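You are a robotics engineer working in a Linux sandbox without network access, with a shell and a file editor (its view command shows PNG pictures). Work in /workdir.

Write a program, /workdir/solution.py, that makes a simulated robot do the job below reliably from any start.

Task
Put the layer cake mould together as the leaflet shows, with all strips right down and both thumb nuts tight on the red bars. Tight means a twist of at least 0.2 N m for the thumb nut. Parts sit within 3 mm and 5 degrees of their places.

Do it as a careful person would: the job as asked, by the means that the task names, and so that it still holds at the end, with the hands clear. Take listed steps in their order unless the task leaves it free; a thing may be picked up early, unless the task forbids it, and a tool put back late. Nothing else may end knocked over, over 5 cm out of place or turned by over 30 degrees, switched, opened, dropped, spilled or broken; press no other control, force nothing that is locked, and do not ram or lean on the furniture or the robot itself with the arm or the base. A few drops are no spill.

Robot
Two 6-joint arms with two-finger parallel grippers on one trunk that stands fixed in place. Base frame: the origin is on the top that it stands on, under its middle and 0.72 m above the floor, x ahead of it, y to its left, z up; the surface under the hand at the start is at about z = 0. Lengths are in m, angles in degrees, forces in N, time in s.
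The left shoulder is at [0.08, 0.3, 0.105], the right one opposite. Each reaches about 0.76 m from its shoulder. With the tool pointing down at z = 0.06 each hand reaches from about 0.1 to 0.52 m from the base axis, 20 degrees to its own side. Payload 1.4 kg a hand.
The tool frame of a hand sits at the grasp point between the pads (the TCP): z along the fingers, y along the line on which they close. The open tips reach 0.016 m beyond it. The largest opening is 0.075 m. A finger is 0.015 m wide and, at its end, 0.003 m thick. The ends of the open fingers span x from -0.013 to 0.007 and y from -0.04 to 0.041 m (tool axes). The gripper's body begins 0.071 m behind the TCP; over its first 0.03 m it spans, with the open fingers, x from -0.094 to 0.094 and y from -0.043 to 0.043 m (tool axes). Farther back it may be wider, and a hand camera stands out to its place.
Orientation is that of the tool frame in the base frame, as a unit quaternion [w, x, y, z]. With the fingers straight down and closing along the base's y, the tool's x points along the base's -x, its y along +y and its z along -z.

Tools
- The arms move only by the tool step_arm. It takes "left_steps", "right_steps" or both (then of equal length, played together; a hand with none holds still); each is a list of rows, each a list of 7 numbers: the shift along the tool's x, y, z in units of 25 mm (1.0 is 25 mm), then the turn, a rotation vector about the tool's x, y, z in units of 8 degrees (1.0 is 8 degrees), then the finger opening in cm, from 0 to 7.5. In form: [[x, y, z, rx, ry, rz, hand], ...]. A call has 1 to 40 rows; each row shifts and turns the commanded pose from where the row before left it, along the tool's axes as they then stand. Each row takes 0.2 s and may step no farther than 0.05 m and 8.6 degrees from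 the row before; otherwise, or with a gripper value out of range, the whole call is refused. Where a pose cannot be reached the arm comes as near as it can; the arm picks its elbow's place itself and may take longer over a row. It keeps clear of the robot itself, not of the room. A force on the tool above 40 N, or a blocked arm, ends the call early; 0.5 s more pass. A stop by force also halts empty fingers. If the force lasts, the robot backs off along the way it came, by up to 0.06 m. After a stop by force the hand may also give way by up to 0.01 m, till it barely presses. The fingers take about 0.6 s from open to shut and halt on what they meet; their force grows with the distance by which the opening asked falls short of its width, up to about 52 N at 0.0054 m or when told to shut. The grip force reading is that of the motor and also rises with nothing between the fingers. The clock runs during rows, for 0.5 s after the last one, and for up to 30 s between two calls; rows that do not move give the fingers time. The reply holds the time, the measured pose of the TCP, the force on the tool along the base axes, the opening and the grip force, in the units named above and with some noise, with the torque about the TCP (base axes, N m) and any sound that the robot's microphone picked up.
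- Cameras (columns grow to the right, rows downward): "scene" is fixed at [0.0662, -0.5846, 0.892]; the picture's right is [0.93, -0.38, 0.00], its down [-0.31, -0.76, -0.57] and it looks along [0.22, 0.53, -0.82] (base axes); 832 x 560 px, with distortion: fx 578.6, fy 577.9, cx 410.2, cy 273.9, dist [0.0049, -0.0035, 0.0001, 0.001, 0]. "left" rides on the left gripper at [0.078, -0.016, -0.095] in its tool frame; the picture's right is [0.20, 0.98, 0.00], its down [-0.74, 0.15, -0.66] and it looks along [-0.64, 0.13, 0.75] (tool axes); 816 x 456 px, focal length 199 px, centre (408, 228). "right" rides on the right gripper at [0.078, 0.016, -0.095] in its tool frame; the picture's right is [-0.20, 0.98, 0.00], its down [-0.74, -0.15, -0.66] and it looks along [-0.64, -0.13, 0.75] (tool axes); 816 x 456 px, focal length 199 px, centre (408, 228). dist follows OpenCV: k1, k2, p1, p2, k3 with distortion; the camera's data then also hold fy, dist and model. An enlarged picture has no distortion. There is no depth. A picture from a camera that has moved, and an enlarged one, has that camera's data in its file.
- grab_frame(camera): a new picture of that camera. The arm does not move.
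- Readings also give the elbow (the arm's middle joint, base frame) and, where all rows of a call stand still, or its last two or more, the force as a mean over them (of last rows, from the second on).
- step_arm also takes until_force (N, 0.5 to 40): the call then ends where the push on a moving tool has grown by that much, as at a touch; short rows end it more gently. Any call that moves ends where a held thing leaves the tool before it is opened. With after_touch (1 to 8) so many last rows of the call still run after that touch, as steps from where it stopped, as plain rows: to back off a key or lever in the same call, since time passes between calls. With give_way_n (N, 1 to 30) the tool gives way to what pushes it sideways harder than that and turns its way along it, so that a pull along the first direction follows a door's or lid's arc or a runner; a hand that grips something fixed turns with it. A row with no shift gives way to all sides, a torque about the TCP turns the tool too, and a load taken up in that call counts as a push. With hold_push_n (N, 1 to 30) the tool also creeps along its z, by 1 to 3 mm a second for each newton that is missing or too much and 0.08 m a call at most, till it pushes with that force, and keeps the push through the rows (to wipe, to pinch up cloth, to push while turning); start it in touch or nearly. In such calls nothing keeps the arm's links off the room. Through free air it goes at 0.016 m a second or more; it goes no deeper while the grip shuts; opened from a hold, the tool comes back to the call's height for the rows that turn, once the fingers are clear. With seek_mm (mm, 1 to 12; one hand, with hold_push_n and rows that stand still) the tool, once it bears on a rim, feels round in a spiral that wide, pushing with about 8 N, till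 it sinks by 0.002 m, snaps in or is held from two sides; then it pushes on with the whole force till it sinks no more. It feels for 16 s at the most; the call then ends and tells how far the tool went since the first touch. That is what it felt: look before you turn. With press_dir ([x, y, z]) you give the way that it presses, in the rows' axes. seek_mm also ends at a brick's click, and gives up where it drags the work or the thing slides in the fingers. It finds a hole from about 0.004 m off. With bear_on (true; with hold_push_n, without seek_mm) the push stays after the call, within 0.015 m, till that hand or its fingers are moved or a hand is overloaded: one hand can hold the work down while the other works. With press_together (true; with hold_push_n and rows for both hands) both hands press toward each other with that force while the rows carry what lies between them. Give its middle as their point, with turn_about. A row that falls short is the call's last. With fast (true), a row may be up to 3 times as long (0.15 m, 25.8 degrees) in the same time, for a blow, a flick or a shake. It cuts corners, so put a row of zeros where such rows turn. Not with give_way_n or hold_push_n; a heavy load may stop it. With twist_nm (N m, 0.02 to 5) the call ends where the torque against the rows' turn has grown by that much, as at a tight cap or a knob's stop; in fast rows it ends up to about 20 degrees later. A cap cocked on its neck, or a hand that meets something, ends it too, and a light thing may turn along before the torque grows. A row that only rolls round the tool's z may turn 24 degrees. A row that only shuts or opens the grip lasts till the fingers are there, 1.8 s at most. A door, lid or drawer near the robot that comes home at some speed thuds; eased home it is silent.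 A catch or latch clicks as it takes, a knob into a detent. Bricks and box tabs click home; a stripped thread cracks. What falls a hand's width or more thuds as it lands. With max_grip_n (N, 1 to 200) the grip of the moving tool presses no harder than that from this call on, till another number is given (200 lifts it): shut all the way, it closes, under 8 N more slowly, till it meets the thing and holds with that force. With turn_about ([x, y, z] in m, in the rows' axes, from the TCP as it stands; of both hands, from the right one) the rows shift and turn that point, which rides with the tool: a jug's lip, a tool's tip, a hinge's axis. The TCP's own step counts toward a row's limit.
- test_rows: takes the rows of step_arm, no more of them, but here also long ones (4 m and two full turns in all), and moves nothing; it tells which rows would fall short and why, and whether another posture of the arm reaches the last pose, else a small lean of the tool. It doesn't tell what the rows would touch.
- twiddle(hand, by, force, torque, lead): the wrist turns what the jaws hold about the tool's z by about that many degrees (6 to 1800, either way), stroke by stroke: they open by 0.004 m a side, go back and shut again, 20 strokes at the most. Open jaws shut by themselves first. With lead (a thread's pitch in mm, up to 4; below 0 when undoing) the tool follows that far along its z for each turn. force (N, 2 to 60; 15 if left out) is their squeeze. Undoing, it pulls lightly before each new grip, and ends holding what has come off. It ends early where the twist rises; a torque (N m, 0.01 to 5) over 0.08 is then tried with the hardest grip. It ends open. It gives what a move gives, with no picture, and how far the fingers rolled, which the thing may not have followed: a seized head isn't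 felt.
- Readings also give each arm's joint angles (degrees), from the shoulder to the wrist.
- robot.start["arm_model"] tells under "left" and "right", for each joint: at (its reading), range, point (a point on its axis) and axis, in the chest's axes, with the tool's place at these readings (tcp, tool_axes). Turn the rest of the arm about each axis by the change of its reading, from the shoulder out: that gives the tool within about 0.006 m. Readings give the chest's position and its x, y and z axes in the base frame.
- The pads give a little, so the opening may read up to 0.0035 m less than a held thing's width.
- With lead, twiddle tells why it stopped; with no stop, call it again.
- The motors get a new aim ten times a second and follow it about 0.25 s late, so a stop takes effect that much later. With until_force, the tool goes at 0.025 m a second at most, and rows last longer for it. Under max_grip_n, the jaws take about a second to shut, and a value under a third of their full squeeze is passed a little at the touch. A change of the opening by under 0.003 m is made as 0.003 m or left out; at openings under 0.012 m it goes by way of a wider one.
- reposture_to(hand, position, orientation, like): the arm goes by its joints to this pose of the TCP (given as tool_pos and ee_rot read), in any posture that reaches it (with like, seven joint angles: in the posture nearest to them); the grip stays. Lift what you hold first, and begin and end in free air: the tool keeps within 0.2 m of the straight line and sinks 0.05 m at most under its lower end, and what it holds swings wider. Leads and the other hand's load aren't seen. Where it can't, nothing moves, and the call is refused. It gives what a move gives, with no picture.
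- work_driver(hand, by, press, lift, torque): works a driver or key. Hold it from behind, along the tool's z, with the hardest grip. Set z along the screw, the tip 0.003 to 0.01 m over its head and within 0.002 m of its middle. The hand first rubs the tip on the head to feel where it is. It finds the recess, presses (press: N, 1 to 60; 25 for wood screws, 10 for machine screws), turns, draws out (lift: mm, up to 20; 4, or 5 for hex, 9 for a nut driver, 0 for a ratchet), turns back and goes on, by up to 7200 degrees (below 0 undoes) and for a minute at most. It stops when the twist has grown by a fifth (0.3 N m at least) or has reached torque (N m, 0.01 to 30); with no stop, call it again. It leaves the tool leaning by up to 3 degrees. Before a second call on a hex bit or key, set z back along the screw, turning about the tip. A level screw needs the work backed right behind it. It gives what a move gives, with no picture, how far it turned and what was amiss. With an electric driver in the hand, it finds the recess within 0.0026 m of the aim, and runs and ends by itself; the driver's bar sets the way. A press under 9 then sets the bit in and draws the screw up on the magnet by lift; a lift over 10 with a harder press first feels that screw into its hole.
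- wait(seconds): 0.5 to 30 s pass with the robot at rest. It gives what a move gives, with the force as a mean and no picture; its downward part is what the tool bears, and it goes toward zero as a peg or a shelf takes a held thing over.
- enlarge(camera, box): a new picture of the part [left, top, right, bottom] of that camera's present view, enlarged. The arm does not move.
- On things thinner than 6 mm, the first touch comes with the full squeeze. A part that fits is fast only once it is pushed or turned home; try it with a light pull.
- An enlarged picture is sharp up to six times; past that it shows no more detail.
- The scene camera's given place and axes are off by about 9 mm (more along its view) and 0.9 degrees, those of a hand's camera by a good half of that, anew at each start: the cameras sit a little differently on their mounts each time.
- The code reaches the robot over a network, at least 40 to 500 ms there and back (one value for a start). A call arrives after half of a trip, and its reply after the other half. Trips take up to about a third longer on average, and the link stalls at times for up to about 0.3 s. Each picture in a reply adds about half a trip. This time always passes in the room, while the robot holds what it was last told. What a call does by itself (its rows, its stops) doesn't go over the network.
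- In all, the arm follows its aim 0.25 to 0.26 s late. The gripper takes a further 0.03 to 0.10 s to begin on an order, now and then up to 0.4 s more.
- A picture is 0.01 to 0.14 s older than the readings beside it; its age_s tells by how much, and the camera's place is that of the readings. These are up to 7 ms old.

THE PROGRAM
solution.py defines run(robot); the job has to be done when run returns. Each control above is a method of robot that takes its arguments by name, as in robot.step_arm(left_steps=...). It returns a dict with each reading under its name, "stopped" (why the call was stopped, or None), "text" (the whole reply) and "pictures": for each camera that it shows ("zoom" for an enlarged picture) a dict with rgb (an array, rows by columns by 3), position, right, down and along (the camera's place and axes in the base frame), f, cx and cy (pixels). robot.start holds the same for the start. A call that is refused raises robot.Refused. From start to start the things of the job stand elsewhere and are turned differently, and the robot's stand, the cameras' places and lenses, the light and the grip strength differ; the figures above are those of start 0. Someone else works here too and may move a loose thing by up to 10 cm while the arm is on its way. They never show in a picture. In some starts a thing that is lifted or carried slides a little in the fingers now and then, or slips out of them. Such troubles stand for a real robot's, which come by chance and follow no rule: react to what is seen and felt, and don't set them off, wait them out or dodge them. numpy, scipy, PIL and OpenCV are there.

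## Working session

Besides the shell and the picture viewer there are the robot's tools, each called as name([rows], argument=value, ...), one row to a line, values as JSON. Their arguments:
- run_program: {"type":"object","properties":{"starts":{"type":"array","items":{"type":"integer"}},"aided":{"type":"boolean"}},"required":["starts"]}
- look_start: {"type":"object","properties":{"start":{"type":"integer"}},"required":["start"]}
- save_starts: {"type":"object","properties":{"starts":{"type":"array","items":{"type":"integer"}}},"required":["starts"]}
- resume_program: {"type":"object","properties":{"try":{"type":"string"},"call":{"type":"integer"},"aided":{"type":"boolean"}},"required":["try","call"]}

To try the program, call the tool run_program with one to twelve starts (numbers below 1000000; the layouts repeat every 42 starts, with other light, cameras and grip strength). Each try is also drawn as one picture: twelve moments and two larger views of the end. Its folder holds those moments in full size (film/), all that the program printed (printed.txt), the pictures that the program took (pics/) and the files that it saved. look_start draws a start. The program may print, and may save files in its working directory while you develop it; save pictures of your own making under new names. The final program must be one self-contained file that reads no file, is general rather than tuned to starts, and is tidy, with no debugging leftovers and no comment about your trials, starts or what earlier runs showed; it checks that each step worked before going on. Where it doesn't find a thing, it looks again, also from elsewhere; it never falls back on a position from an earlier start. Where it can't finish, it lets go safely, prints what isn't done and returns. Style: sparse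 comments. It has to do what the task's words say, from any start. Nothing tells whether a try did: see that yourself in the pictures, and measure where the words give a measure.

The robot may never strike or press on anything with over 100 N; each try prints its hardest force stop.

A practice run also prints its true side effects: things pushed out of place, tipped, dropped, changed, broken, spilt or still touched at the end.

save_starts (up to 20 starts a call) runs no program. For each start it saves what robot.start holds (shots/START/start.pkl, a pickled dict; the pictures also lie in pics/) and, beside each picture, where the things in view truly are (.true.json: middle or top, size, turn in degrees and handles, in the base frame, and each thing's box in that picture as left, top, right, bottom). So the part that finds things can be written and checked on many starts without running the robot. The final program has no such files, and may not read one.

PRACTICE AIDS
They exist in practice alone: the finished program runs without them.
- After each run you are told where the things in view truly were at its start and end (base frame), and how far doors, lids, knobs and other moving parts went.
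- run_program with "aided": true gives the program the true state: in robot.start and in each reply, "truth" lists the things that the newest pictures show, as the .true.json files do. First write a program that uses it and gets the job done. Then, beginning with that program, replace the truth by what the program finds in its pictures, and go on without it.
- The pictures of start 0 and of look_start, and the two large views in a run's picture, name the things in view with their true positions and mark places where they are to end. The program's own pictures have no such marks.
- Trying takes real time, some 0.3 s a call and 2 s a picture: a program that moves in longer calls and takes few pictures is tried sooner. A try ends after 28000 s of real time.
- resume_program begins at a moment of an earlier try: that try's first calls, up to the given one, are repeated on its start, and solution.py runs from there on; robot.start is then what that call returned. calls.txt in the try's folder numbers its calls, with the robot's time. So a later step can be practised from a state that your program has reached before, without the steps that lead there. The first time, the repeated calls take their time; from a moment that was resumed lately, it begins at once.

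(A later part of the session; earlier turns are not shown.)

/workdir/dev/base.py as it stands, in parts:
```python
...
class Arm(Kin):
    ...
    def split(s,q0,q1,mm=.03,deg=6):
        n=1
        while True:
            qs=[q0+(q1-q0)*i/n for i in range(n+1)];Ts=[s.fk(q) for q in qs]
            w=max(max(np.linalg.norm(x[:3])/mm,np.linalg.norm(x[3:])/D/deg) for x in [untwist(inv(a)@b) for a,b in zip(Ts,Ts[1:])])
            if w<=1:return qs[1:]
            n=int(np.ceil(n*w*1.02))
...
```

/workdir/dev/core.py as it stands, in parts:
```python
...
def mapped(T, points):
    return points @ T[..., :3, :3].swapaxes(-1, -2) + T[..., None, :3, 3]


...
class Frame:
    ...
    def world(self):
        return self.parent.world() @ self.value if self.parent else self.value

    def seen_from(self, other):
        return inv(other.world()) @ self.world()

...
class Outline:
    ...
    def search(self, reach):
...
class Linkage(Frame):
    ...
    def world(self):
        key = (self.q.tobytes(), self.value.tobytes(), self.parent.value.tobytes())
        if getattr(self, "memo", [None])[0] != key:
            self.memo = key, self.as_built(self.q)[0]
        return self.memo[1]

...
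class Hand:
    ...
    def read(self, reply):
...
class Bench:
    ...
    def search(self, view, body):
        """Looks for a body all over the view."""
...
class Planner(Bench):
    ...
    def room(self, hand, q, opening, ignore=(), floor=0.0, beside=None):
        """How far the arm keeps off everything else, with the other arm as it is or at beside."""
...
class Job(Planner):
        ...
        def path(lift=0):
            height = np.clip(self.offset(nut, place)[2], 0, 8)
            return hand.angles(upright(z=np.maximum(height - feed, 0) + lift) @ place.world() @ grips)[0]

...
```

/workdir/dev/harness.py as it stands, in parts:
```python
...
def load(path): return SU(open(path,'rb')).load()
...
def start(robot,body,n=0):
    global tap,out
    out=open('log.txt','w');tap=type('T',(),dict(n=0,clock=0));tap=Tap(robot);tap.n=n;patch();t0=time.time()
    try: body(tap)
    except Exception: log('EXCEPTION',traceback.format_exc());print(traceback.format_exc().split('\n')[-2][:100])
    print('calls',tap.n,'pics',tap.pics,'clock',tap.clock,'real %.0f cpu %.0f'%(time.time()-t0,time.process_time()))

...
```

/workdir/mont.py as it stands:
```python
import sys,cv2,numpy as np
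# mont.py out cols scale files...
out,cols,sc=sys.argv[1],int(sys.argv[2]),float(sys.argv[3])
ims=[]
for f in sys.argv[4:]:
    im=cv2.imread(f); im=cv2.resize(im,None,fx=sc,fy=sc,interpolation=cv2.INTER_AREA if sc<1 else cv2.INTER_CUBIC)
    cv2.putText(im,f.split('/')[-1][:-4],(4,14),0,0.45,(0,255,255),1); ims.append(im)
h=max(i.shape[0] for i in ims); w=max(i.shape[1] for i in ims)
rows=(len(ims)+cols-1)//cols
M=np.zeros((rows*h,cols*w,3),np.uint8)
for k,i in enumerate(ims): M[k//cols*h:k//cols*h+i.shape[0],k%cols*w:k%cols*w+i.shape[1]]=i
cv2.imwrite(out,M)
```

```bash
cd /workdir; sed -n 95,445p runs/047_start71/log.txt | grep -vE "confirm |follow|swing" | cut -c1-200 | head -130
```

```text
[  46   69.0]   settle left [-0.86 -0.65  0.3   0.01  0.07 -0.16]
[  48   72.6]   grip left 0 gap 4.3 53.0
[  50   77.1] REFUSED reposture_to it found no way there; nothing moved
[  57   87.2]   track long strip moved [ 0.04 -0.39 -0.07 -0.56 -0.38 -0.05] 0.74/166 0.79/187
[  60   98.0]   settle left [ 0.53  1.07 -2.65  0.35 -0.27 -0.  ]
[  62   98.0]   track long strip moved [-0.32 -0.04 -0.81 -0.12  0.49 -0.03] 0.72/166 0.72/295
[  63  101.4] lowered long strip off [-1.03 -0.58 -0.29 -0.15  0.28  0.04] F [3.  0.  3.1] gap 4.3
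[  64  102.9] lowered long strip off [-1.02 -0.4  -0.65 -0.25  0.3  -0.06] F [-5.4  4.5  2.2] gap 4.3
[  66  102.9]   track long strip moved [-0.14  0.03 -0.81 -0.02  0.27  0.01] 0.73/124 0.70/222
[  66  102.9] seen long strip off [-0.68 -0.11 -1.18 -0.28  0.53 -0.01] F [-5.4  4.5  2.2] gap 4.3 truth [0.423, -0.111, 0.031] 75.0 0 [0.009, 0.053]
[  68  106.1]   grip left 20 gap 20.3 0.0
[  71  107.7]   track long strip moved [ 0.04  0.03 -0.21  0.12  0.03 -0.02] 0.67/252 0.71/270
[  71  107.7] released long strip off [ 0.39 -0.11 -0.4  -0.42  0.04 -0.1 ] F [-7.6  4.6 -2. ] gap 20.3 truth [0.423, -0.11, 0.031] 75.0 0 [0.009, 0.053]
[  71  107.7] plan LONG 2.46 left lean 15 [-30.88   0.    43.69] to base plate [  0.  -22.5   9. ]
[  71  107.7] SNAPSHOT install
[  71  107.7] plan LONG 2.46 left lean 15 [-30.88   0.    43.69] to base plate [  0.  -22.5   9. ]
[  79  121.6]   settle left [-0.39  0.32 -0.37 -0.17 -0.17 -0.11]
[  81  125.4]   grip left 0 gap 4.3 52.8
[  90  134.6]   track long strip moved [ 0.2   0.12  0.47  0.38  0.01 -0.14] 0.69/154 0.76/270
[  93  144.0]   settle left [-0.53  0.38 -0.75 -0.02  0.19 -0.07]
[  95  144.0]   track long strip moved [ 0.07 -0.12 -0.7  -0.11 -0.07  0.01] 0.69/154 0.74/272
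[  96  147.6] lowered long strip off [ 2.04  1.13  3.05  0.39 -0.3  -0.12] F [ 5.7 -3.4  5.4] gap 4.3
[  97  148.8] lowered long strip off [-0.01  3.06  3.29  0.63 -0.42  0.26] F [ 3.7 -3.9  5.1] gap 4.3
[  99  148.8]   track long strip moved [ 0.01 -0.01 -0.32 -0.01 -0.09  0.02] 0.74/136 0.70/224
[  99  148.8] seen long strip off [ 0.97  2.52  3.68  0.68 -0.54  0.19] F [ 3.7 -3.9  5.1] gap 4.3 truth [0.382, -0.099, 0.036] -105.0 0 [0.013, 0.058]
[ 102  156.4]   settle left [-0.3   1.62 -2.48  0.18 -0.01  0.24]
[ 104  156.4]   track long strip moved [-0.07  0.06 -0.37  0.17  0.05 -0.  ] 0.70/154 0.74/271
[ 106  162.3]   settle left [ 0.14 -0.81  1.51 -0.17 -0.1  -0.  ]
[ 108  162.3]   track long strip moved [ 0.06 -0.07  0.02 -0.13  0.02 -0.02] 0.70/154 0.75/273
[ 109  166.1] lowered long strip off [ 1.77  3.68  3.07  0.73 -0.38 -0.01] F [ 0.3 -0.3  3.7] gap 4.3
[ 111  166.1]   track long strip moved [-0.02 -0.02 -0.19 -0.03 -0.15 -0.01] 0.73/125 0.73/213
[ 111  166.1] seen long strip off [ 1.55  2.48  3.39  0.73 -0.53  0.  ] F [ 0.3 -0.3  3.7] gap 4.3 truth [0.381, -0.1, 0.035] -105.0 0 [0.013, 0.058]
[ 113  171.3]   settle left [-0.14 -0.01 -0.4  -0.22  0.08  0.08]
[ 115  171.3]   track long strip moved [ 0.06 -0.03 -0.29 -0.    0.17 -0.03] 0.64/154 0.74/272
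[ 116  174.8] lowered long strip off [ 1.25  4.67  3.06  0.95 -0.42 -0.2 ] F [ 2.9 -3.3  3.5] gap 4.3
[ 118  174.8]   track long strip moved [-0.   -0.   -0.27  0.01 -0.07 -0.03] 0.71/119 0.73/208
[ 118  174.8] seen long strip off [ 0.84  2.06  3.25  0.98 -0.52 -0.35] F [ 2.9 -3.3  3.5] gap 4.3 truth [0.381, -0.099, 0.035] -105.0 1 [0.013, 0.058]
[ 121  182.4]   settle left [-0.36  0.49 -0.62 -0.02  0.01 -0.15]
[ 123  182.4]   track long strip moved [ 0.   -0.03 -0.22  0.01  0.11 -0.  ] 0.65/154 0.74/272
[ 124  186.0] lowered long strip off [ 1.18  4.7   3.    0.93 -0.44  0.18] F [-0.1 -1.5  1.3] gap 4.3
[ 126  186.0]   track long strip moved [-0.01  0.01 -0.07 -0.01 -0.09 -0.01] 0.72/124 0.71/212
[ 126  186.0] seen long strip off [ 0.18  2.51  3.33  0.96 -0.55  0.07] F [-0.1 -1.5  1.3] gap 4.3 truth [0.382, -0.099, 0.035] -105.0 1 [0.013, 0.058]
[ 128  191.2]   settle left [-0.63  0.14 -0.07 -0.1   0.05  0.05]
[ 130  191.2]   track long strip moved [-0.06 -0.04  0.05 -0.02  0.05  0.02] 0.71/154 0.75/269
[ 131  195.0] lowered long strip off [ 1.18  3.45  2.66  0.91 -0.33 -0.04] F [ 2.4 -1.5  2.7] gap 4.3
[ 133  195.0]   track long strip moved [-0.13 -0.01  0.13 -0.03 -0.03  0.02] 0.71/112 0.73/203
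[ 133  195.0] seen long strip off [-0.58  2.3   3.16  0.92 -0.38  0.03] F [ 2.4 -1.5  2.7] gap 4.3 truth [0.382, -0.098, 0.035] -105.0 1 [0.013, 0.057]
[ 135  200.1]   settle left [-0.3   0.36 -0.47  0.21 -0.1   0.06]
[ 137  200.1]   track long strip moved [-0.01 -0.02 -0.22  0.01  0.18  0.01] 0.68/154 0.75/268
[ 138  203.6] lowered long strip off [ 1.01  4.82  3.17  1.28 -0.4   0.11] F [ 1.2 -1.6  2.9] gap 4.3
[ 140  203.6]   track long strip moved [ 0.02 -0.   -0.11  0.03 -0.11  0.01] 0.73/130 0.72/216
[ 140  203.6] seen long strip off [ 0.43  2.98  3.5   1.34 -0.55  0.06] F [ 1.2 -1.6  2.9] gap 4.3 truth [0.382, -0.099, 0.035] -105.0 1 [0.013, 0.058]
[ 141  206.3] PRINT Once more: the long strip does not go in
[ 141  206.3] SNAPSHOT recover
[ 143  208.4] SNAPSHOT install
[ 143  208.4] plan LONG 4.00 left lean 15 [-30.02   0.08  41.43] to base plate [  0.  -22.5   9. ]
[ 153  218.1]   track long strip moved [ 0.01  0.07  0.42  0.17  0.18 -0.01] 0.72/154 0.76/274
[ 156  227.4]   settle left [-0.78 -1.02 -2.01 -0.43  0.17 -0.  ]
[ 158  227.4]   track long strip moved [ 0.   -0.04 -0.45 -0.06 -0.04  0.02] 0.67/154 0.73/273
[ 159  230.8] lowered long strip off [ 1.26  1.08  2.8   0.28 -0.15 -0.23] F [ 3.7 -2.4  3. ] gap 4.3
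[ 160  232.4] lowered long strip off [ 0.71  1.9   2.83  0.55 -0.3  -0.15] F [ 4.5 -2.5  5.6] gap 4.3
[ 162  232.4]   track long strip moved [-0.06 -0.   -0.22 -0.14 -0.13  0.07] 0.71/116 0.71/209
[ 162  232.4] seen long strip off [ 0.87  1.83  3.27  0.46 -0.46 -0.08] F [ 4.5 -2.5  5.6] gap 4.3 truth [0.381, -0.099, 0.035] -105.0 0 [0.013, 0.057]
[ 165  240.1]   settle left [-0.91  0.3  -1.49 -0.08  0.01  0.13]
[ 167  240.1]   track long strip moved [-0.05 -0.04 -0.32  0.02  0.13 -0.01] 0.67/154 0.75/269
[ 168  243.6] lowered long strip off [ 1.1   2.53  2.81  0.74 -0.19 -0.14] F [ 1.8 -2.2  2.3] gap 4.3
[ 169  245.0] lowered long strip off [ 0.81  3.17  2.75  0.85 -0.36  0.03] F [ 2.4 -1.5  4.2] gap 4.3
[ 171  245.0]   track long strip moved [-0.06 -0.01  0.02  0.01 -0.07  0.  ] 0.71/120 0.72/209
[ 171  245.0] seen long strip off [ 0.34  2.5   3.36  0.9  -0.43  0.06] F [ 2.4 -1.5  4.2] gap 4.3 truth [0.382, -0.099, 0.035] -105.0 1 [0.013, 0.057]
[ 173  250.0]   settle left [-0.55  0.12 -0.47 -0.08  0.08  0.13]
[ 175  250.0]   track long strip moved [ 0.03 -0.02 -0.39  0.04  0.13 -0.03] 0.65/154 0.76/269
[ 176  253.4] lowered long strip off [ 1.63  4.09  4.8   0.91 -0.5  -0.05] F [ 0.6 -1.7  2.5] gap 4.3
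[ 178  253.4]   track long strip moved [ 0.02 -0.01 -0.05  0.03 -0.04 -0.01] 0.76/154 0.71/269
[ 178  253.4] seen long strip off [ 1.54  2.18  5.17  0.97 -0.55 -0.12] F [ 0.6 -1.7  2.5] gap 4.3 truth [0.381, -0.1, 0.037] -105.0 1 [0.014, 0.06]
[ 181  260.9]   settle left [ 0.12  0.19 -0.55 -0.05  0.01 -0.11]
[ 183  260.9]   track long strip moved [ 0.   -0.02 -0.24  0.    0.04 -0.01] 0.63/154 0.75/271
[ 184  264.5] lowered long strip off [-0.21  4.    2.78  0.5  -0.64  0.37] F [ 4.3 -3.7  3.5] gap 4.3
[ 186  264.5]   track long strip moved [-0.02 -0.01 -0.07 -0.02 -0.07  0.01] 0.72/122 0.73/211
[ 186  264.5] seen long strip off [-1.34  1.81  3.09  0.49 -0.74  0.32] F [ 4.3 -3.7  3.5] gap 4.3 truth [0.381, -0.097, 0.035] -105.0 0 [0.012, 0.058]
[ 188  269.6]   settle left [-0.85  0.44  0.23 -0.11 -0.03  0.03]
[ 190  269.6]   track long strip moved [-0.04 -0.05 -0.12 -0.04  0.07  0.01] 0.71/154 0.75/269
[ 191  273.4] lowered long strip off [ 0.82  3.61  2.63  0.83 -0.25  0.05] F [ 4.4 -2.5  4. ] gap 4.3
[ 193  273.4]   track long strip moved [-0.09  0.    0.21 -0.02 -0.11  0.01] 0.70/116 0.73/204
[ 193  273.4] seen long strip off [-0.09  2.34  3.36  0.83 -0.39  0.11] F [ 4.4 -2.5  4. ] gap 4.3 truth [0.382, -0.098, 0.035] -105.0 0 [0.013, 0.057]
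[ 196  281.0]   settle left [-0.32  0.41 -0.54  0.02 -0.06  0.15]
[ 198  281.0]   track long strip moved [ 0.02 -0.02 -0.27  0.04  0.18 -0.01] 0.68/154 0.74/269
[ 199  284.4] lowered long strip off [ 2.02  3.74  5.42  1.1  -0.31 -0.23] F [ 0.1 -1.   2.4] gap 4.3
[ 201  284.4]   track long strip moved [-0.05  0.01  0.01  0.06 -0.08  0.02] 0.76/154 0.71/267
[ 201  284.4] seen long strip off [ 1.38  2.01  5.76  1.17 -0.41 -0.19] F [ 0.1 -1.   2.4] gap 4.3 truth [0.381, -0.1, 0.037] -105.0 1 [0.015, 0.06]
[ 202  287.1] PRINT Once more: the long strip does not go in
[ 202  287.1] SNAPSHOT recover
[ 204  289.1] SNAPSHOT install
[ 204  289.1] plan LONG 6.37 left lean 16 [-30.06   0.12  41.27] to base plate [  0.  -22.5   9. ]
[ 214  298.6]   track long strip moved [ 0.07  0.03  0.33  0.05  0.11 -0.03] 0.69/154 0.74/275
[ 217  308.2]   settle left [-1.09  0.48 -1.49 -0.06  0.15  0.11]
[ 219  308.2]   track long strip moved [-0.11  0.04 -0.47  0.08 -0.06  0.02] 0.71/154 0.74/271
[ 220  311.8]   settle left [-0.44 -0.04 -0.2  -0.17 -0.04  0.14]
[ 222  311.8]   track long strip moved [-0.06 -0.07 -0.17 -0.11  0.02  0.02] 0.71/154 0.75/270
[ 223  315.5] lowered long strip off [ 1.18  1.25  2.76  0.27 -0.34 -0.07] F [ 5.4 -3.5  5.1] gap 4.3
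[ 224  316.7] lowered long strip off [ 1.25  1.23  2.64  0.32 -0.27 -0.11] F [ 7.6 -3.1  6.4] gap 4.3
[ 226  316.7]   track long strip moved [-0.   -0.01  0.13 -0.07 -0.27  0.04] 0.72/125 0.72/213
[ 226  316.7] seen long strip off [ 0.66  1.77  3.37  0.27 -0.58  0.05] F [ 7.6 -3.1  6.4] gap 4.3 truth [0.381, -0.099, 0.035] -105.0 0 [0.013, 0.057]
[ 229  324.4]   settle left [ 0.12  1.39 -1.86  0.18  0.03 -0.08]
[ 231  324.4]   track long strip moved [ 0.08 -0.01 -0.61  0.08  0.22 -0.01] 0.66/154 0.72/269
[ 232  327.9] lowered long strip off [ 1.42  3.9   3.27  0.71 -0.47  0.04] F [ 2.2 -1.2  2.5] gap 4.3
[ 234  327.9]   track long strip moved [-0.05 -0.02 -0.01 -0.02 -0.08 -0.  ] 0.74/138 0.71/228
[ 234  327.9] seen long strip off [ 1.7   2.3   3.74  0.7  -0.57 -0.03] F [ 2.2 -1.2  2.5] gap 4.3 truth [0.381, -0.1, 0.036] -105.0 0 [0.013, 0.058]
[ 236  332.9]   settle left [-0.03  0.55 -1.53 -0.08  0.1   0.03]
[ 238  332.9]   track long strip moved [-0.05 -0.03  0.03  0.02  0.13  0.02] 0.68/154 0.74/270
[ 239  336.4] lowered long strip off [ 0.59  4.12  3.41  0.93 -0.41  0.03] F [ 4.5 -4.2  3.5] gap 4.3
[ 241  336.4]   track long strip moved [ 0.03  0.   -0.19 -0.03 -0.1   0.04] 0.74/134 0.72/222
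[ 241  336.4] seen long strip off [-0.31  2.15  3.64  0.92 -0.52  0.04] F [ 4.5 -4.2  3.5] gap 4.3 truth [0.381, -0.098, 0.035] -105.0 1 [0.013, 0.058]
[ 243  341.6]   settle left [-0.07 -0.5   0.59  0.07 -0.04 -0.01]
[ 245  341.6]   track long strip moved [-0.04 -0.03 -0.06 -0.01  0.05 -0.01] 0.69/154 0.73/270
[ 246  345.3] lowered long strip off [ 1.49  3.95  3.59  1.2  -0.37  0.03] F [ 1.8 -0.7  1.8] gap 4.3
[ 248  345.3]   track long strip moved [-0.15 -0.01  0.06  0.03 -0.08  0.02] 0.74/142 0.74/227
[ 248  345.3] seen long strip off [-1.04  2.43  3.86  1.25 -0.46  0.09] F [ 1.8 -0.7  1.8] gap 4.3 truth [0.382, -0.097, 0.035] -105.0 1 [0.013, 0.058]
[ 250  350.3]   settle left [-0.24 -0.38 -0.19 -0.2   0.03  0.06]
[ 252  350.3]   track long strip moved [ 0.07 -0.02 -0.21  0.05  0.14  0.02] 0.65/154 0.73/271
[ 254  356.3]   settle left [ 0.48 -1.15 -0.43 -0.15 -0.14 -0.17]
[ 256  356.3]   track long strip moved [-0.03 -0.01 -0.06  0.02  0.09 -0.02] 0.64/154 0.74/269
[ 257  359.9] lowered long strip off [ 0.78  5.51  3.55  1.09 -0.49  0.15] F [ 1.  -1.5  3.8] gap 4.3
[ 259  359.9]   track long strip moved [-0.01 -0.02 -0.16 -0.01 -0.06 -0.  ] 0.73/147 0.72/236
[ 259  359.9] seen long strip off [ 1.41  2.89  4.    1.09 -0.61  0.07] F [ 1.  -1.5  3.8] gap 4.3 truth [0.381, -0.1, 0.036] -105.0 1 [0.013, 0.059]
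[ 262  367.4]   settle left [-0.3   1.26 -0.41  0.07 -0.02 -0.02]
[ 264  367.4]   track long strip moved [-0.03 -0.05 -0.18 -0.02  0.08  0.01] 0.69/154 0.75/270
[ 265  370.9] lowered long strip off [ 1.71  3.94  3.22  0.94 -0.35 -0.08] F [ 1.5 -1.6  3.5] gap 4.3
[ 267  370.9]   track long strip moved [-0.08 -0.01  0.11  0.   -0.12  0.02] 0.73/133 0.73/221
[ 267  370.9] seen long strip off [-0.23  2.19  3.64  0.96 -0.49  0.01] F [ 1.5 -1.6  3.5] gap 4.3 truth [0.381, -0.098, 0.035] -105.0 1 [0.013, 0.058]
[ 268  373.7] PRINT Once more: the long strip does not go in
```

```bash
cd /workdir; python - <<'E'
import json,glob,re,numpy as np
T={}
for s in range(44):
    try: d=json.load(open(f'shots/{s}/pics/000_scene.true.json'))
    except Exception as e: print(s,e);continue
    things=d if isinstance(d,list) else d.get('things',d)
    T[s]=things
    if s==29:
        for t in things:
            if t['name']=='leaflet': print(t)
rows=[]
for f in sorted(glob.glob('runs/0[34]*_start*/log.txt')):
    s=int(re.findall(r'start(\d+)',f)[0])%42
    txt=open(f).read()
    m=re.search(r'at leaflet \[(.*?)\] yaw (\S+)',txt)
    n=re.search(r'at base plate \[(.*?)\] yaw (\S+) truth \(\[(.*?)\], (\S+)\)',txt)
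    L=[t for t in T[s] if t['name']=='leaflet']
    if not m or not L or not n: continue
    p=np.array(m[1].split(),float);yaw=float(m[2]);L=L[0]
    P=np.array(n[1].split(),float);Pt=np.array(n[3].split(','),float)*1e3
    dy=((float(n[2])-float(n[4])+90)%180-90)*np.pi/180
    R=np.array([[np.cos(-dy),-np.sin(-dy)],[np.sin(-dy),np.cos(-dy)]])
    q=R@(p[:2]-P[:2])+Pt[:2]
    a=(L['yaw']+90)*np.pi/180
    foot=np.array(L['centre'][:2])*1e3-96.5*np.array([np.cos(a),np.sin(a)])
    e=q-foot
    rows.append((e@[np.cos(a),np.sin(a)],e@[-np.sin(a),np.cos(a)],p[2],yaw-dy*180/np.pi-a*180/np.pi))
    print(f[5:16],np.round(rows[-1],1))
rows=np.array(rows);print(np.median(rows,0),rows.std(0))
print('nut to leaflet foot')
for s in range(42):
    L=[t for t in T[s] if t['name']=='leaflet']
    if not L: continue
    L=L[0];a=(L['yaw']+90)*np.pi/180;foot=np.array(L['centre'][:2])*1e3-96.5*np.array([np.cos(a),np.sin(a)])
    o=[]
    for t in T[s]:
        if t['name']=='thumb nut':
            e=np.array(t['centre'][:2])*1e3-foot
            if e@[np.cos(a),np.sin(a)]>-110 and abs(e@[-np.sin(a),np.cos(a)])<260: o.append((round(-e@[np.cos(a),np.sin(a)]),round(e@[-np.sin(a),np.cos(a)]),t['centre'][:2]))
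    if o: print(s,o)
E
```

```text
{'name': 'leaflet', 'centre': [0.682, -0.093, 0.133], 'size': [0.42, 0.193, 0.265], 'yaw': -87.0, 'tilt': 0, 'foot_top_z': [0.0, 0.265], 'box': [52, -11, 344, 245]}
030_start4/ [ -1.8 -16.4   0.   -2.4]
032_start12 [13.4 22.9  0.  -1. ]
032_start13 [ 5.5 21.8  0.   0.1]
032_start14 [3.9 9.7 0.  0.2]
032_start15 [ 9.9 20.   0.   0.7]
032_start16 [ 16.1 -15.3  -0.    0.8]
032_start17 [-1.5 14.3 -0.   2.6]
032_start18 [12.9 26.  -0.   1.1]
032_start6/ [-11.8  20.   -0.   -0.9]
032_start7/ [ 38.6 -40.3   0.   -0.5]
034_start14 [-3.2 -1.7  0.   1.7]
035_start14 [-3.6  1.5  0.   1.9]
035_start17 [  4.8 -10.1  -0.    2.6]
035_start18 [ -3.5 -15.9   0.    2. ]
035_start19 [-16.6 -15.4   0.    0.4]
035_start21 [3.1 6.  0.  0.3]
035_start22 [11.1 22.8  0.  -0.2]
035_start24 [ 8.8 -4.1 -0.  -0.2]
035_start25 [-4.7  4.4 -0.  -0.8]
035_start26 [-6.  -0.3  0.   0.6]
035_start5/ [-2.4 -0.9  0.   3.1]
035_start7/ [-4.8 -5.7 -0.  -1. ]
036_start14 [ -5.  -35.1   0.   -4.1]
036_start19 [-25.6 -25.5   0.   -0.4]
036_start25 [-6.1  3.2  0.  -1.5]
036_start27 [-8.3 -4.7  0.  -0.5]
036_start28 [ 7.3 13.7  0.  -1.1]
036_start29 [-3.3 -3.9  0.  -0.9]
036_start30 [ 10.6 -10.5   0.   -1.1]
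036_start31 [21.2 26.1  0.  -0.2]
036_start32 [ 1.3 11.1  0.   2.8]
036_start33 [-2.5  5.5  0.   0.6]
036_start35 [-8.8  5.2 -0.  -2.1]
036_start36 [-6.2 21.1 -0.  -1.8]
037_start0/ [1.1 7.  0.2 1.1]
037_start2/ [21.5 45.9 -2.3  2.5]
037_start3/ [-2.5  9.   0.7  1. ]
037_start4/ [  2.3 -10.4  -0.9   2.3]
037_start5/ [ 0.8  7.6 -0.   1.4]
037_start6/ [ 1.7  7.6  4.6 -0.6]
037_start7/ [-14.5 -26.5   0.   -4.5]
037_start8/ [ 1.3 -1.8  0.8 -1.4]
037_start9/ [ 1.5 -3.5 -0.4  0.7]
038_start34 [ 8.   2.9 -1.9  0.8]
038_start37 [-15.2   4.3   7.6  -3.7]
038_start38 [-0.5  5.8  1.6 -1.7]
038_start39 [ 3.4  7.1  0.8 -1.9]
038_start40 [-6.8  9.5  1.  -1.5]
038_start41 [ 4.6 12.7  0.7  0.2]
045_start34 [10.   8.4 -1.8  0.1]
045_start37 [-2.5  1.4  3.8 -1. ]
045_start38 [ 0.3  6.1  1.  -1.3]
045_start39 [ 2.1  6.8  1.  -2.1]
045_start40 [ 1.4  5.3  0.7 -1.5]
045_start41 [2.1 6.5 0.8 1. ]
047_start67 [1.1 7.8 0.2 1.3]
047_start71 [-5.6 -7.6  7.3  1.5]
[ 1.07827262  5.30403674  0.         -0.2       ] [10.00412084 15.15355418  1.65365916  1.67650834]
nut to leaflet foot
0 [(79, 4, [0.438, 0.034]), (72, 179, [0.424, 0.208])]
2 [(79, -39, [0.502, 0.103])]
3 [(74, 156, [0.461, 0.266]), (89, 99, [0.443, 0.21])]
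4 [(72, 84, [0.5, 0.038])]
6 [(78, -101, [0.487, -0.088]), (45, 52, [0.522, 0.064])]
7 [(54, 102, [0.476, -0.05]), (71, 212, [0.45, 0.059])]
8 [(59, 101, [0.523, 0.085])]
9 [(64, 215, [0.505, 0.165])]
12 [(60, 223, [0.495, 0.264])]
13 [(55, -10, [0.492, -0.056]), (83, 235, [0.473, 0.19])]
14 [(67, 171, [0.505, 0.093])]
15 [(79, 79, [0.471, 0.198])]
16 [(91, 191, [0.492, 0.37])]
17 [(50, 232, [0.53, 0.276])]
18 [(80, 98, [0.474, 0.0])]
19 [(52, 215, [0.515, 0.109])]
20 [(94, 188, [0.488, 0.138]), (40, 216, [0.543, 0.166])]
21 [(102, 114, [0.425, 0.149]), (79, 171, [0.447, 0.206])]
22 [(55, 194, [0.511, 0.122])]
24 [(93, -37, [0.478, -0.064]), (89, 128, [0.499, 0.1])]
25 [(98, 205, [0.485, 0.279])]
27 [(63, 59, [0.515, 0.097])]
28 [(64, -38, [0.512, 0.0])]
29 [(51, -5, [0.535, -0.106]), (46, 70, [0.536, -0.031])]
31 [(51, 88, [0.545, 0.152])]
32 [(105, 111, [0.468, 0.263])]
33 [(66, 6, [0.495, -0.008])]
34 [(52, 144, [0.521, 0.135])]
35 [(51, 95, [0.505, 0.059])]
37 [(53, 192, [0.509, 0.217])]
39 [(55, 194, [0.471, 0.27])]
41 [(58, 163, [0.535, 0.308])]
```

```bash
cd /workdir; cat > tmp/n2.py <<'E'
import sys; sys.path.insert(0,'/workdir/dev')
import harness as H, core
from core import *
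H.tap=None
job=H.load(sys.argv[1])
h=[h for h in job.hands if h.held][0]
print(job.snap[1].value)
tops=mapped(job.plate.world(),np.array([[88,0,77],[-88,0,77]]))
print('stud tops in tool',mapped(inv(h.tool.world()),tops), 'gap',h.gap)
print(h.held.seen_from(job.plate)[:3,3])
print(job.room(h,h.arm.q,5,[h.held]))
E
python tmp/n2.py runs/047_start71/state0143.pkl;python tmp/n2.py runs/047_start71/state0204.pkl; ls runs/047_start71/o01[0-4]*
```

```text
[[  1.    0.    0.    0. ]
 [  0.    1.    0.  -22.5]
 [  0.    0.    1.    9. ]
 [  0.    0.    0.    1. ]]
stud tops in tool [[-50.21  21.49 -31.78]
 [119.65  21.61  14.3 ]] gap 4.3
[  1.29 -21.23  17.85]
4.710840466466589
[[  1.    0.    0.    0. ]
 [  0.    1.    0.  -22.5]
 [  0.    0.    1.    9. ]
 [  0.    0.    0.    1. ]]
stud tops in tool [[-53.25  22.88 -27.67]
 [116.29  22.91  19.58]] gap 4.3
[ -0.82 -22.97  23.42]
10.290565457798223
runs/047_start71/o0103_baseplate.jpg
runs/047_start71/o0104_baseplate.jpg
runs/047_start71/o0104_track0.jpg
runs/047_start71/o0104_track1.jpg
runs/047_start71/o0107_baseplate.jpg
runs/047_start71/o0108_baseplate.jpg
runs/047_start71/o0108_track0.jpg
runs/047_start71/o0108_track1.jpg
runs/047_start71/o0110_baseplate.jpg
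runs/047_start71/o0111_baseplate.jpg
runs/047_start71/o0111_track0.jpg
runs/047_start71/o0111_track1.jpg
runs/047_start71/o0114_baseplate.jpg
runs/047_start71/o0115_baseplate.jpg
runs/047_start71/o0115_track0.jpg
runs/047_start71/o0115_track1.jpg
runs/047_start71/o0117_baseplate.jpg
runs/047_start71/o0118_baseplate.jpg
runs/047_start71/o0118_track0.jpg
runs/047_start71/o0118_track1.jpg
runs/047_start71/o0122_baseplate.jpg
runs/047_start71/o0123_baseplate.jpg
runs/047_start71/o0123_track0.jpg
runs/047_start71/o0123_track1.jpg
runs/047_start71/o0125_baseplate.jpg
runs/047_start71/o0126_baseplate.jpg
runs/047_start71/o0126_track0.jpg
runs/047_start71/o0126_track1.jpg
runs/047_start71/o0129_baseplate.jpg
runs/047_start71/o0130_baseplate.jpg
runs/047_start71/o0130_track0.jpg
runs/047_start71/o0130_track1.jpg
runs/047_start71/o0132_baseplate.jpg
runs/047_start71/o0133_baseplate.jpg
runs/047_start71/o0133_track0.jpg
runs/047_start71/o0133_track1.jpg
runs/047_start71/o0136_baseplate.jpg
runs/047_start71/o0137_baseplate.jpg
runs/047_start71/o0137_track0.jpg
runs/047_start71/o0137_track1.jpg
runs/047_start71/o0139_baseplate.jpg
runs/047_start71/o0140_baseplate.jpg
runs/047_start71/o0140_track0.jpg
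runs/047_start71/o0140_track1.jpg
```

```bash
cd /workdir; python mont.py tmp/m.jpg 2 0.7 runs/047_start71/o0111_track0.jpg runs/047_start71/o0111_track1.jpg runs/047_start71/o0178_track1.jpg runs/047_start71/o0160_*.jpg 2>/dev/null || python mont.py tmp/m.jpg 2 0.7 runs/047_start71/o0111_track0.jpg runs/047_start71/o0111_track1.jpg runs/047_start71/o0178_track1.jpg runs/047_start71/o0175_track1.jpg; ls tmp/m.jpg
```

```text
tmp/m.jpg
```

View /workdir/tmp/m.jpg

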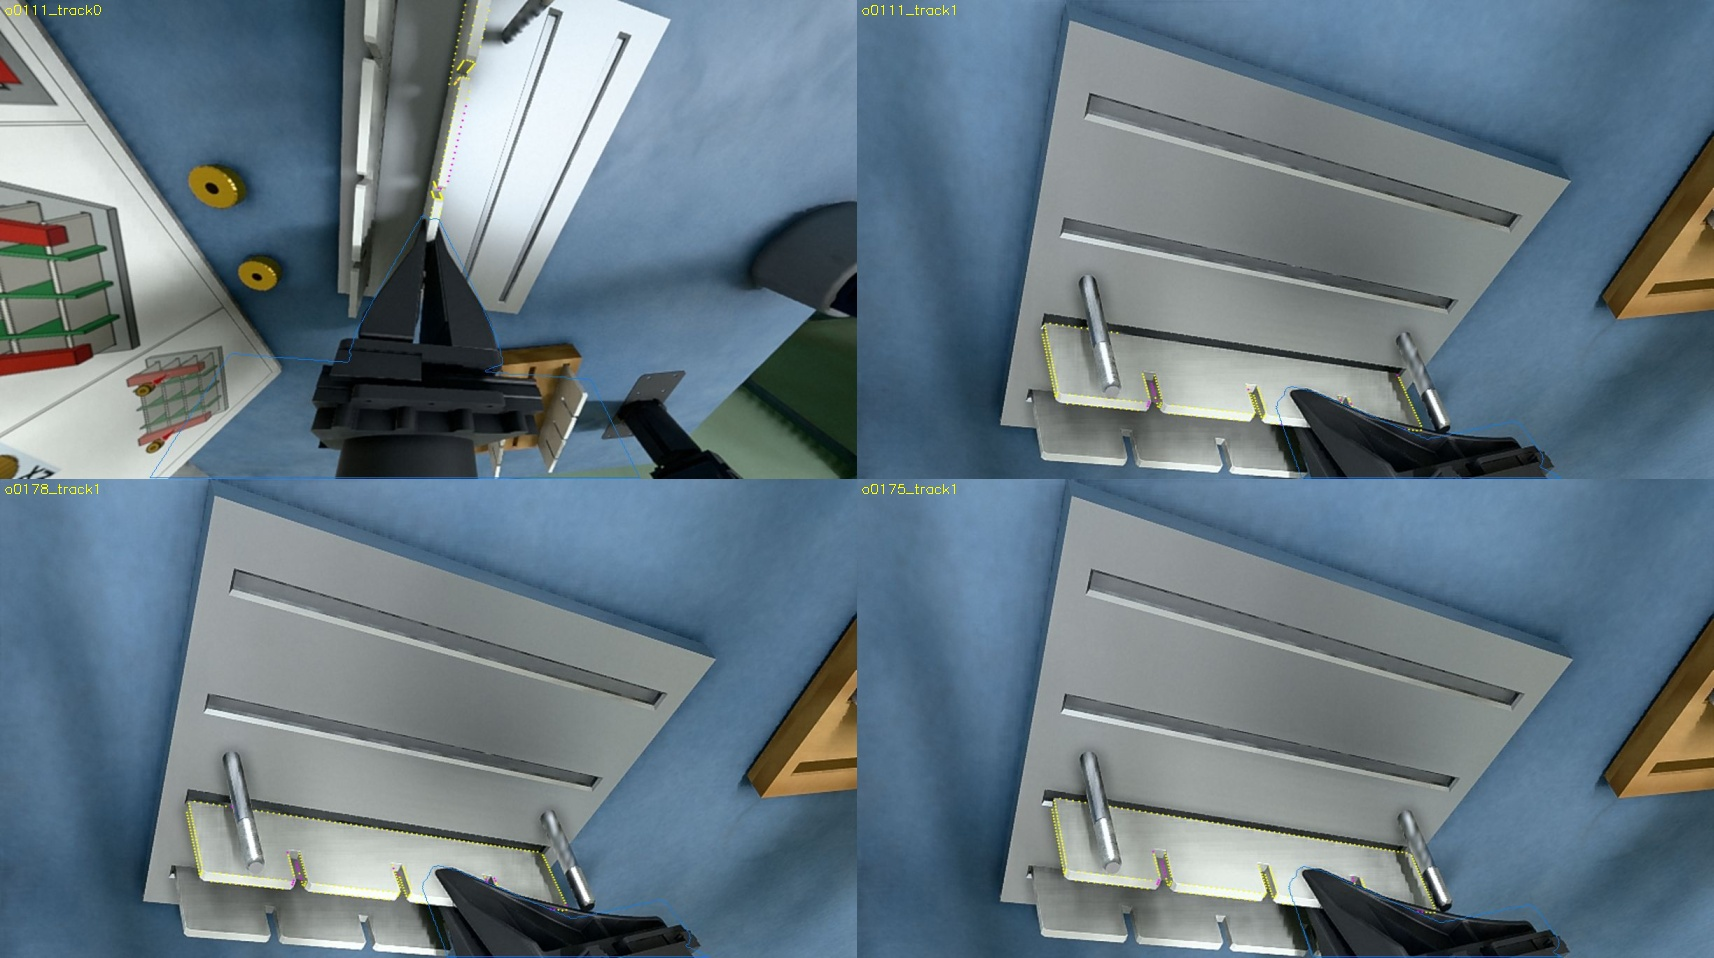

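```bash
cd /workdir; ls -t tmp/*.py | head -30; for f in $(ls -t tmp/*.py | head -30); do echo "== $f: $(grep -c . $f) $(grep -l 'start.pkl' $f)"; done | grep tmp.*tmp
```

```text
tmp/n2.py
tmp/n1.py
tmp/r1.py
tmp/s1.py
tmp/g1.py
tmp/f2.py
tmp/f1.py
tmp/s4.py
tmp/s6.py
tmp/s5.py
tmp/s3.py
tmp/s2.py
tmp/st.py
tmp/t3.py
tmp/t2.py
tmp/t1.py
tmp/c1.py
tmp/p3.py
tmp/p2.py
tmp/q2.py
tmp/q1.py
tmp/p1.py
tmp/l1.py
tmp/d1.py
tmp/k2.py
tmp/fing2.py
tmp/fing.py
tmp/k.py
tmp/f.py
tmp/col.py
== tmp/c1.py: 8 tmp/c1.py
== tmp/p2.py: 34 tmp/p2.py
== tmp/p1.py: 30 tmp/p1.py
== tmp/d1.py: 29 tmp/d1.py
== tmp/k2.py: 15 tmp/k2.py
== tmp/fing2.py: 60 tmp/fing2.py
== tmp/k.py: 16 tmp/k.py
== tmp/col.py: 24 tmp/col.py
```

```bash
cd /workdir; cat tmp/p2.py; cat dev/ed.py; cat dev/build.sh
```

```text
from d1 import *
import sys
def world(i,rng=None):
    r=R();r.start=pickle.load(open(f'/workdir/shots/{i}/start.pkl','rb'));B=Planner(r);tr=truth(i)
    for sh in (PLATE,LONG_RACK,CROSS_RACK,BAR,NUT,LEAFLET):
        for b,t in zip([b for b in B.loose if b.shape is sh],[t for t in tr if t['name']==NAMES[sh]]):
            b.value=upright(t['centre'][0]*1e3,t['centre'][1]*1e3,0,t['yaw']*DEG)
            if sh is LEAFLET: b.value=upright(t['centre'][0]*1e3,t['centre'][1]*1e3,0,((t['yaw']+180)%180-90)*DEG)@upright(-96.5)
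    if not B.leaflet.known(): B.leaflet.value=upright(600,B.plate.value[1,3])
    B.overview=B.view(B.scene,picture=r.start['pictures']['scene'])
    for h in B.hands:
        h.arm.q=PARKED.copy()
        if rng: h.arm.value=np.r_[rng.normal(size=6)*[2,1.2,1.5,3,.5,3],np.zeros(6)]*DEG
    return B
def lean(G): return np.arcsin(np.hypot(*G[:2,2]))/DEG
if __name__=='__main__':
  for i in eval(sys.argv[1]):
    B=world(i);s=f'{i:2d} ';t0=time.time()
    for parts in (B.longs,B.crosses,B.bars,B.nuts):
        parts=[p for p in parts if p.known()];places=list(B.places[parts[0].shape]) if parts else [];s+='||'
        while parts:
            costs=np.array([[B.transfer(p,p.world(),pl).cost for pl in places] for p in parts])
            rows,cols=linear_sum_assignment(np.minimum(costs,20));h=costs[rows,cols].argmax()
            part,place=parts.pop(rows[h]),places.pop(cols[h])
            for k in range(3):
                try: m=B.plan(part,place)
                except Trouble: s+=' ***';part.parent,part.value=place;break
                s+=' %.1f%s%.0f'%(m.cost,m.hand.side[0],lean(m.grip));part.parent,part.value=m.place
                if m.place.base is place.base and norm(m.place.value[:3,3]-place.value[:3,3])<1: break
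                s+='>'
            if part.shape is NUT:
                try: h,G=B.stroke(part,place);s+='(%s %d %.0f)'%(h.side[0],len(G),lean(G[0]))
                except Trouble: s+='(***)'
    print(s,'%.0f'%(time.time()-t0),flush=True)
def sub(f,a,b,n=1):
    f='/workdir/dev/parts/'+f
    import glob; f=glob.glob(f+'*')[0]
    s=open(f).read(); assert a in s,(f,a); assert n==0 or s.count(a)==n,(f,a,s.count(a)); open(f,'w').write(s.replace(a,b))
def between(f,a,b,new):
    import glob; f=glob.glob('/workdir/dev/parts/'+f+'*')[0]
    s=open(f).read(); i=s.index(a); j=s.index(b,i) if b else len(s); open(f,'w').write(s[:i]+new+s[j:])
#!/bin/sh
cd /workdir/dev; cat parts/*.py > core.py
```

```bash
cd /workdir; sed -n 130,205p runs/046_start67/calls.txt | cut -c1-150; ls runs/046_start67/pics/*.png | sed 's/.*\///' | tr '\n' ' '
```

```text
130 200.1 s step_arm
131 201.7 s step_arm
132 203.5 s step_arm
133 205.0 s reposture_to
134 206.0 s step_arm
135 208.2 s reposture_to
136 209.2 s step_arm
137 209.3 s grab_frame
138 209.7 s grab_frame
139 210.1 s enlarge
140 216.9 s step_arm
141 219.3 s step_arm
142 221.7 s step_arm
143 221.8 s grab_frame
144 222.1 s enlarge
145 228.1 s step_arm
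146 229.5 s step_arm
147 229.6 s grab_frame
148 230.1 s enlarge
149 235.2 s step_arm
150 236.4 s step_arm
151 238.2 s step_arm
152 238.3 s grab_frame
153 238.6 s enlarge
154 244.8 s step_arm
155 245.8 s step_arm
156 247.2 s step_arm
157 248.7 s reposture_to
158 249.7 s step_arm
159 251.4 s reposture_to
160 252.4 s step_arm
161 252.4 s grab_frame
162 255.1 s reposture_to
163 256.1 s step_arm
164 256.2 s grab_frame
165 260.7 s reposture_to
166 261.7 s step_arm
167 261.8 s grab_frame
168 266.7 s reposture_to
169 267.7 s step_arm
170 269.7 s reposture_to
171 270.7 s step_arm
172 270.8 s grab_frame
173 273.8 s enlarge
174 278.1 s reposture_to
175 279.1 s step_arm
176 279.4 s grab_frame
177 295.1 s reposture_to
178 296.1 s step_arm
179 297.3 s reposture_to
180 298.2 s step_arm
181 298.3 s grab_frame
182 300.6 s step_arm
183 300.7 s grab_frame
184 302.7 s step_arm
185 303.9 s step_arm
186 305.5 s step_arm
187 307.4 s step_arm
188 308.9 s reposture_to
189 309.9 s step_arm
190 312.1 s reposture_to
191 313.1 s step_arm
192 313.2 s grab_frame
193 313.6 s grab_frame
194 314.0 s enlarge
195 320.5 s step_arm
196 322.9 s step_arm
197 325.3 s step_arm
198 325.4 s grab_frame
199 325.9 s enlarge
200 332.2 s step_arm
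201 333.6 s step_arm
202 333.7 s grab_frame
203 334.2 s enlarge
204 335.6 s step_arm
205 336.8 s step_arm
000_left.png 000_right.png 000_scene.png 008_scene.png 009_left.png 010_zoom.png 016_left.png 020_left.png 024_left.png 027_left.png 028_right.png 029_zoom.png 036_right.png 039_right.png 043_right.png 047_right.png 053_left.png 056_left.png 068_right.png 069_left.png 070_zoom.png 075_left.png 076_zoom.png 081_left.png 082_zoom.png 086_left.png 087_zoom.png 092_left.png 093_zoom.png 100_left.png 103_left.png 113_right.png 114_left.png 115_zoom.png 127_right.png 128_left.png 129_zoom.png 134_left.png 135_zoom.png 138_left.png 139_zoom.png 144_left.png 145_zoom.png 152_left.png 154_left.png 164_right.png 165_left.png 166_zoom.png 171_left.png 172_zoom.png 176_left.png 177_zoom.png 181_left.png 182_zoom.png 191_scene.png 194_left.png 197_left.png 203_right.png 204_zoom.png 207_right.png 213_left.png 215_left.png 225_right.png 226_left.png 227_zoom.png 231_left.png 232_zoom.png 236_left.png 237_zoom.png 241_left.png 242_zoom.png 
```

```bash
cd /workdir/runs/046_start67/pics; python /workdir/mont.py /workdir/tmp/m.jpg 4 0.55 113_right.png 115_zoom.png 127_right.png 129_zoom.png 135_zoom.png 139_zoom.png 144_left.png 145_zoom.png 166_zoom.png 172_zoom.png 176_left.png 177_zoom.png 181_left.png 182_zoom.png 191_scene.png 204_zoom.png
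```

```text
(no output)
```

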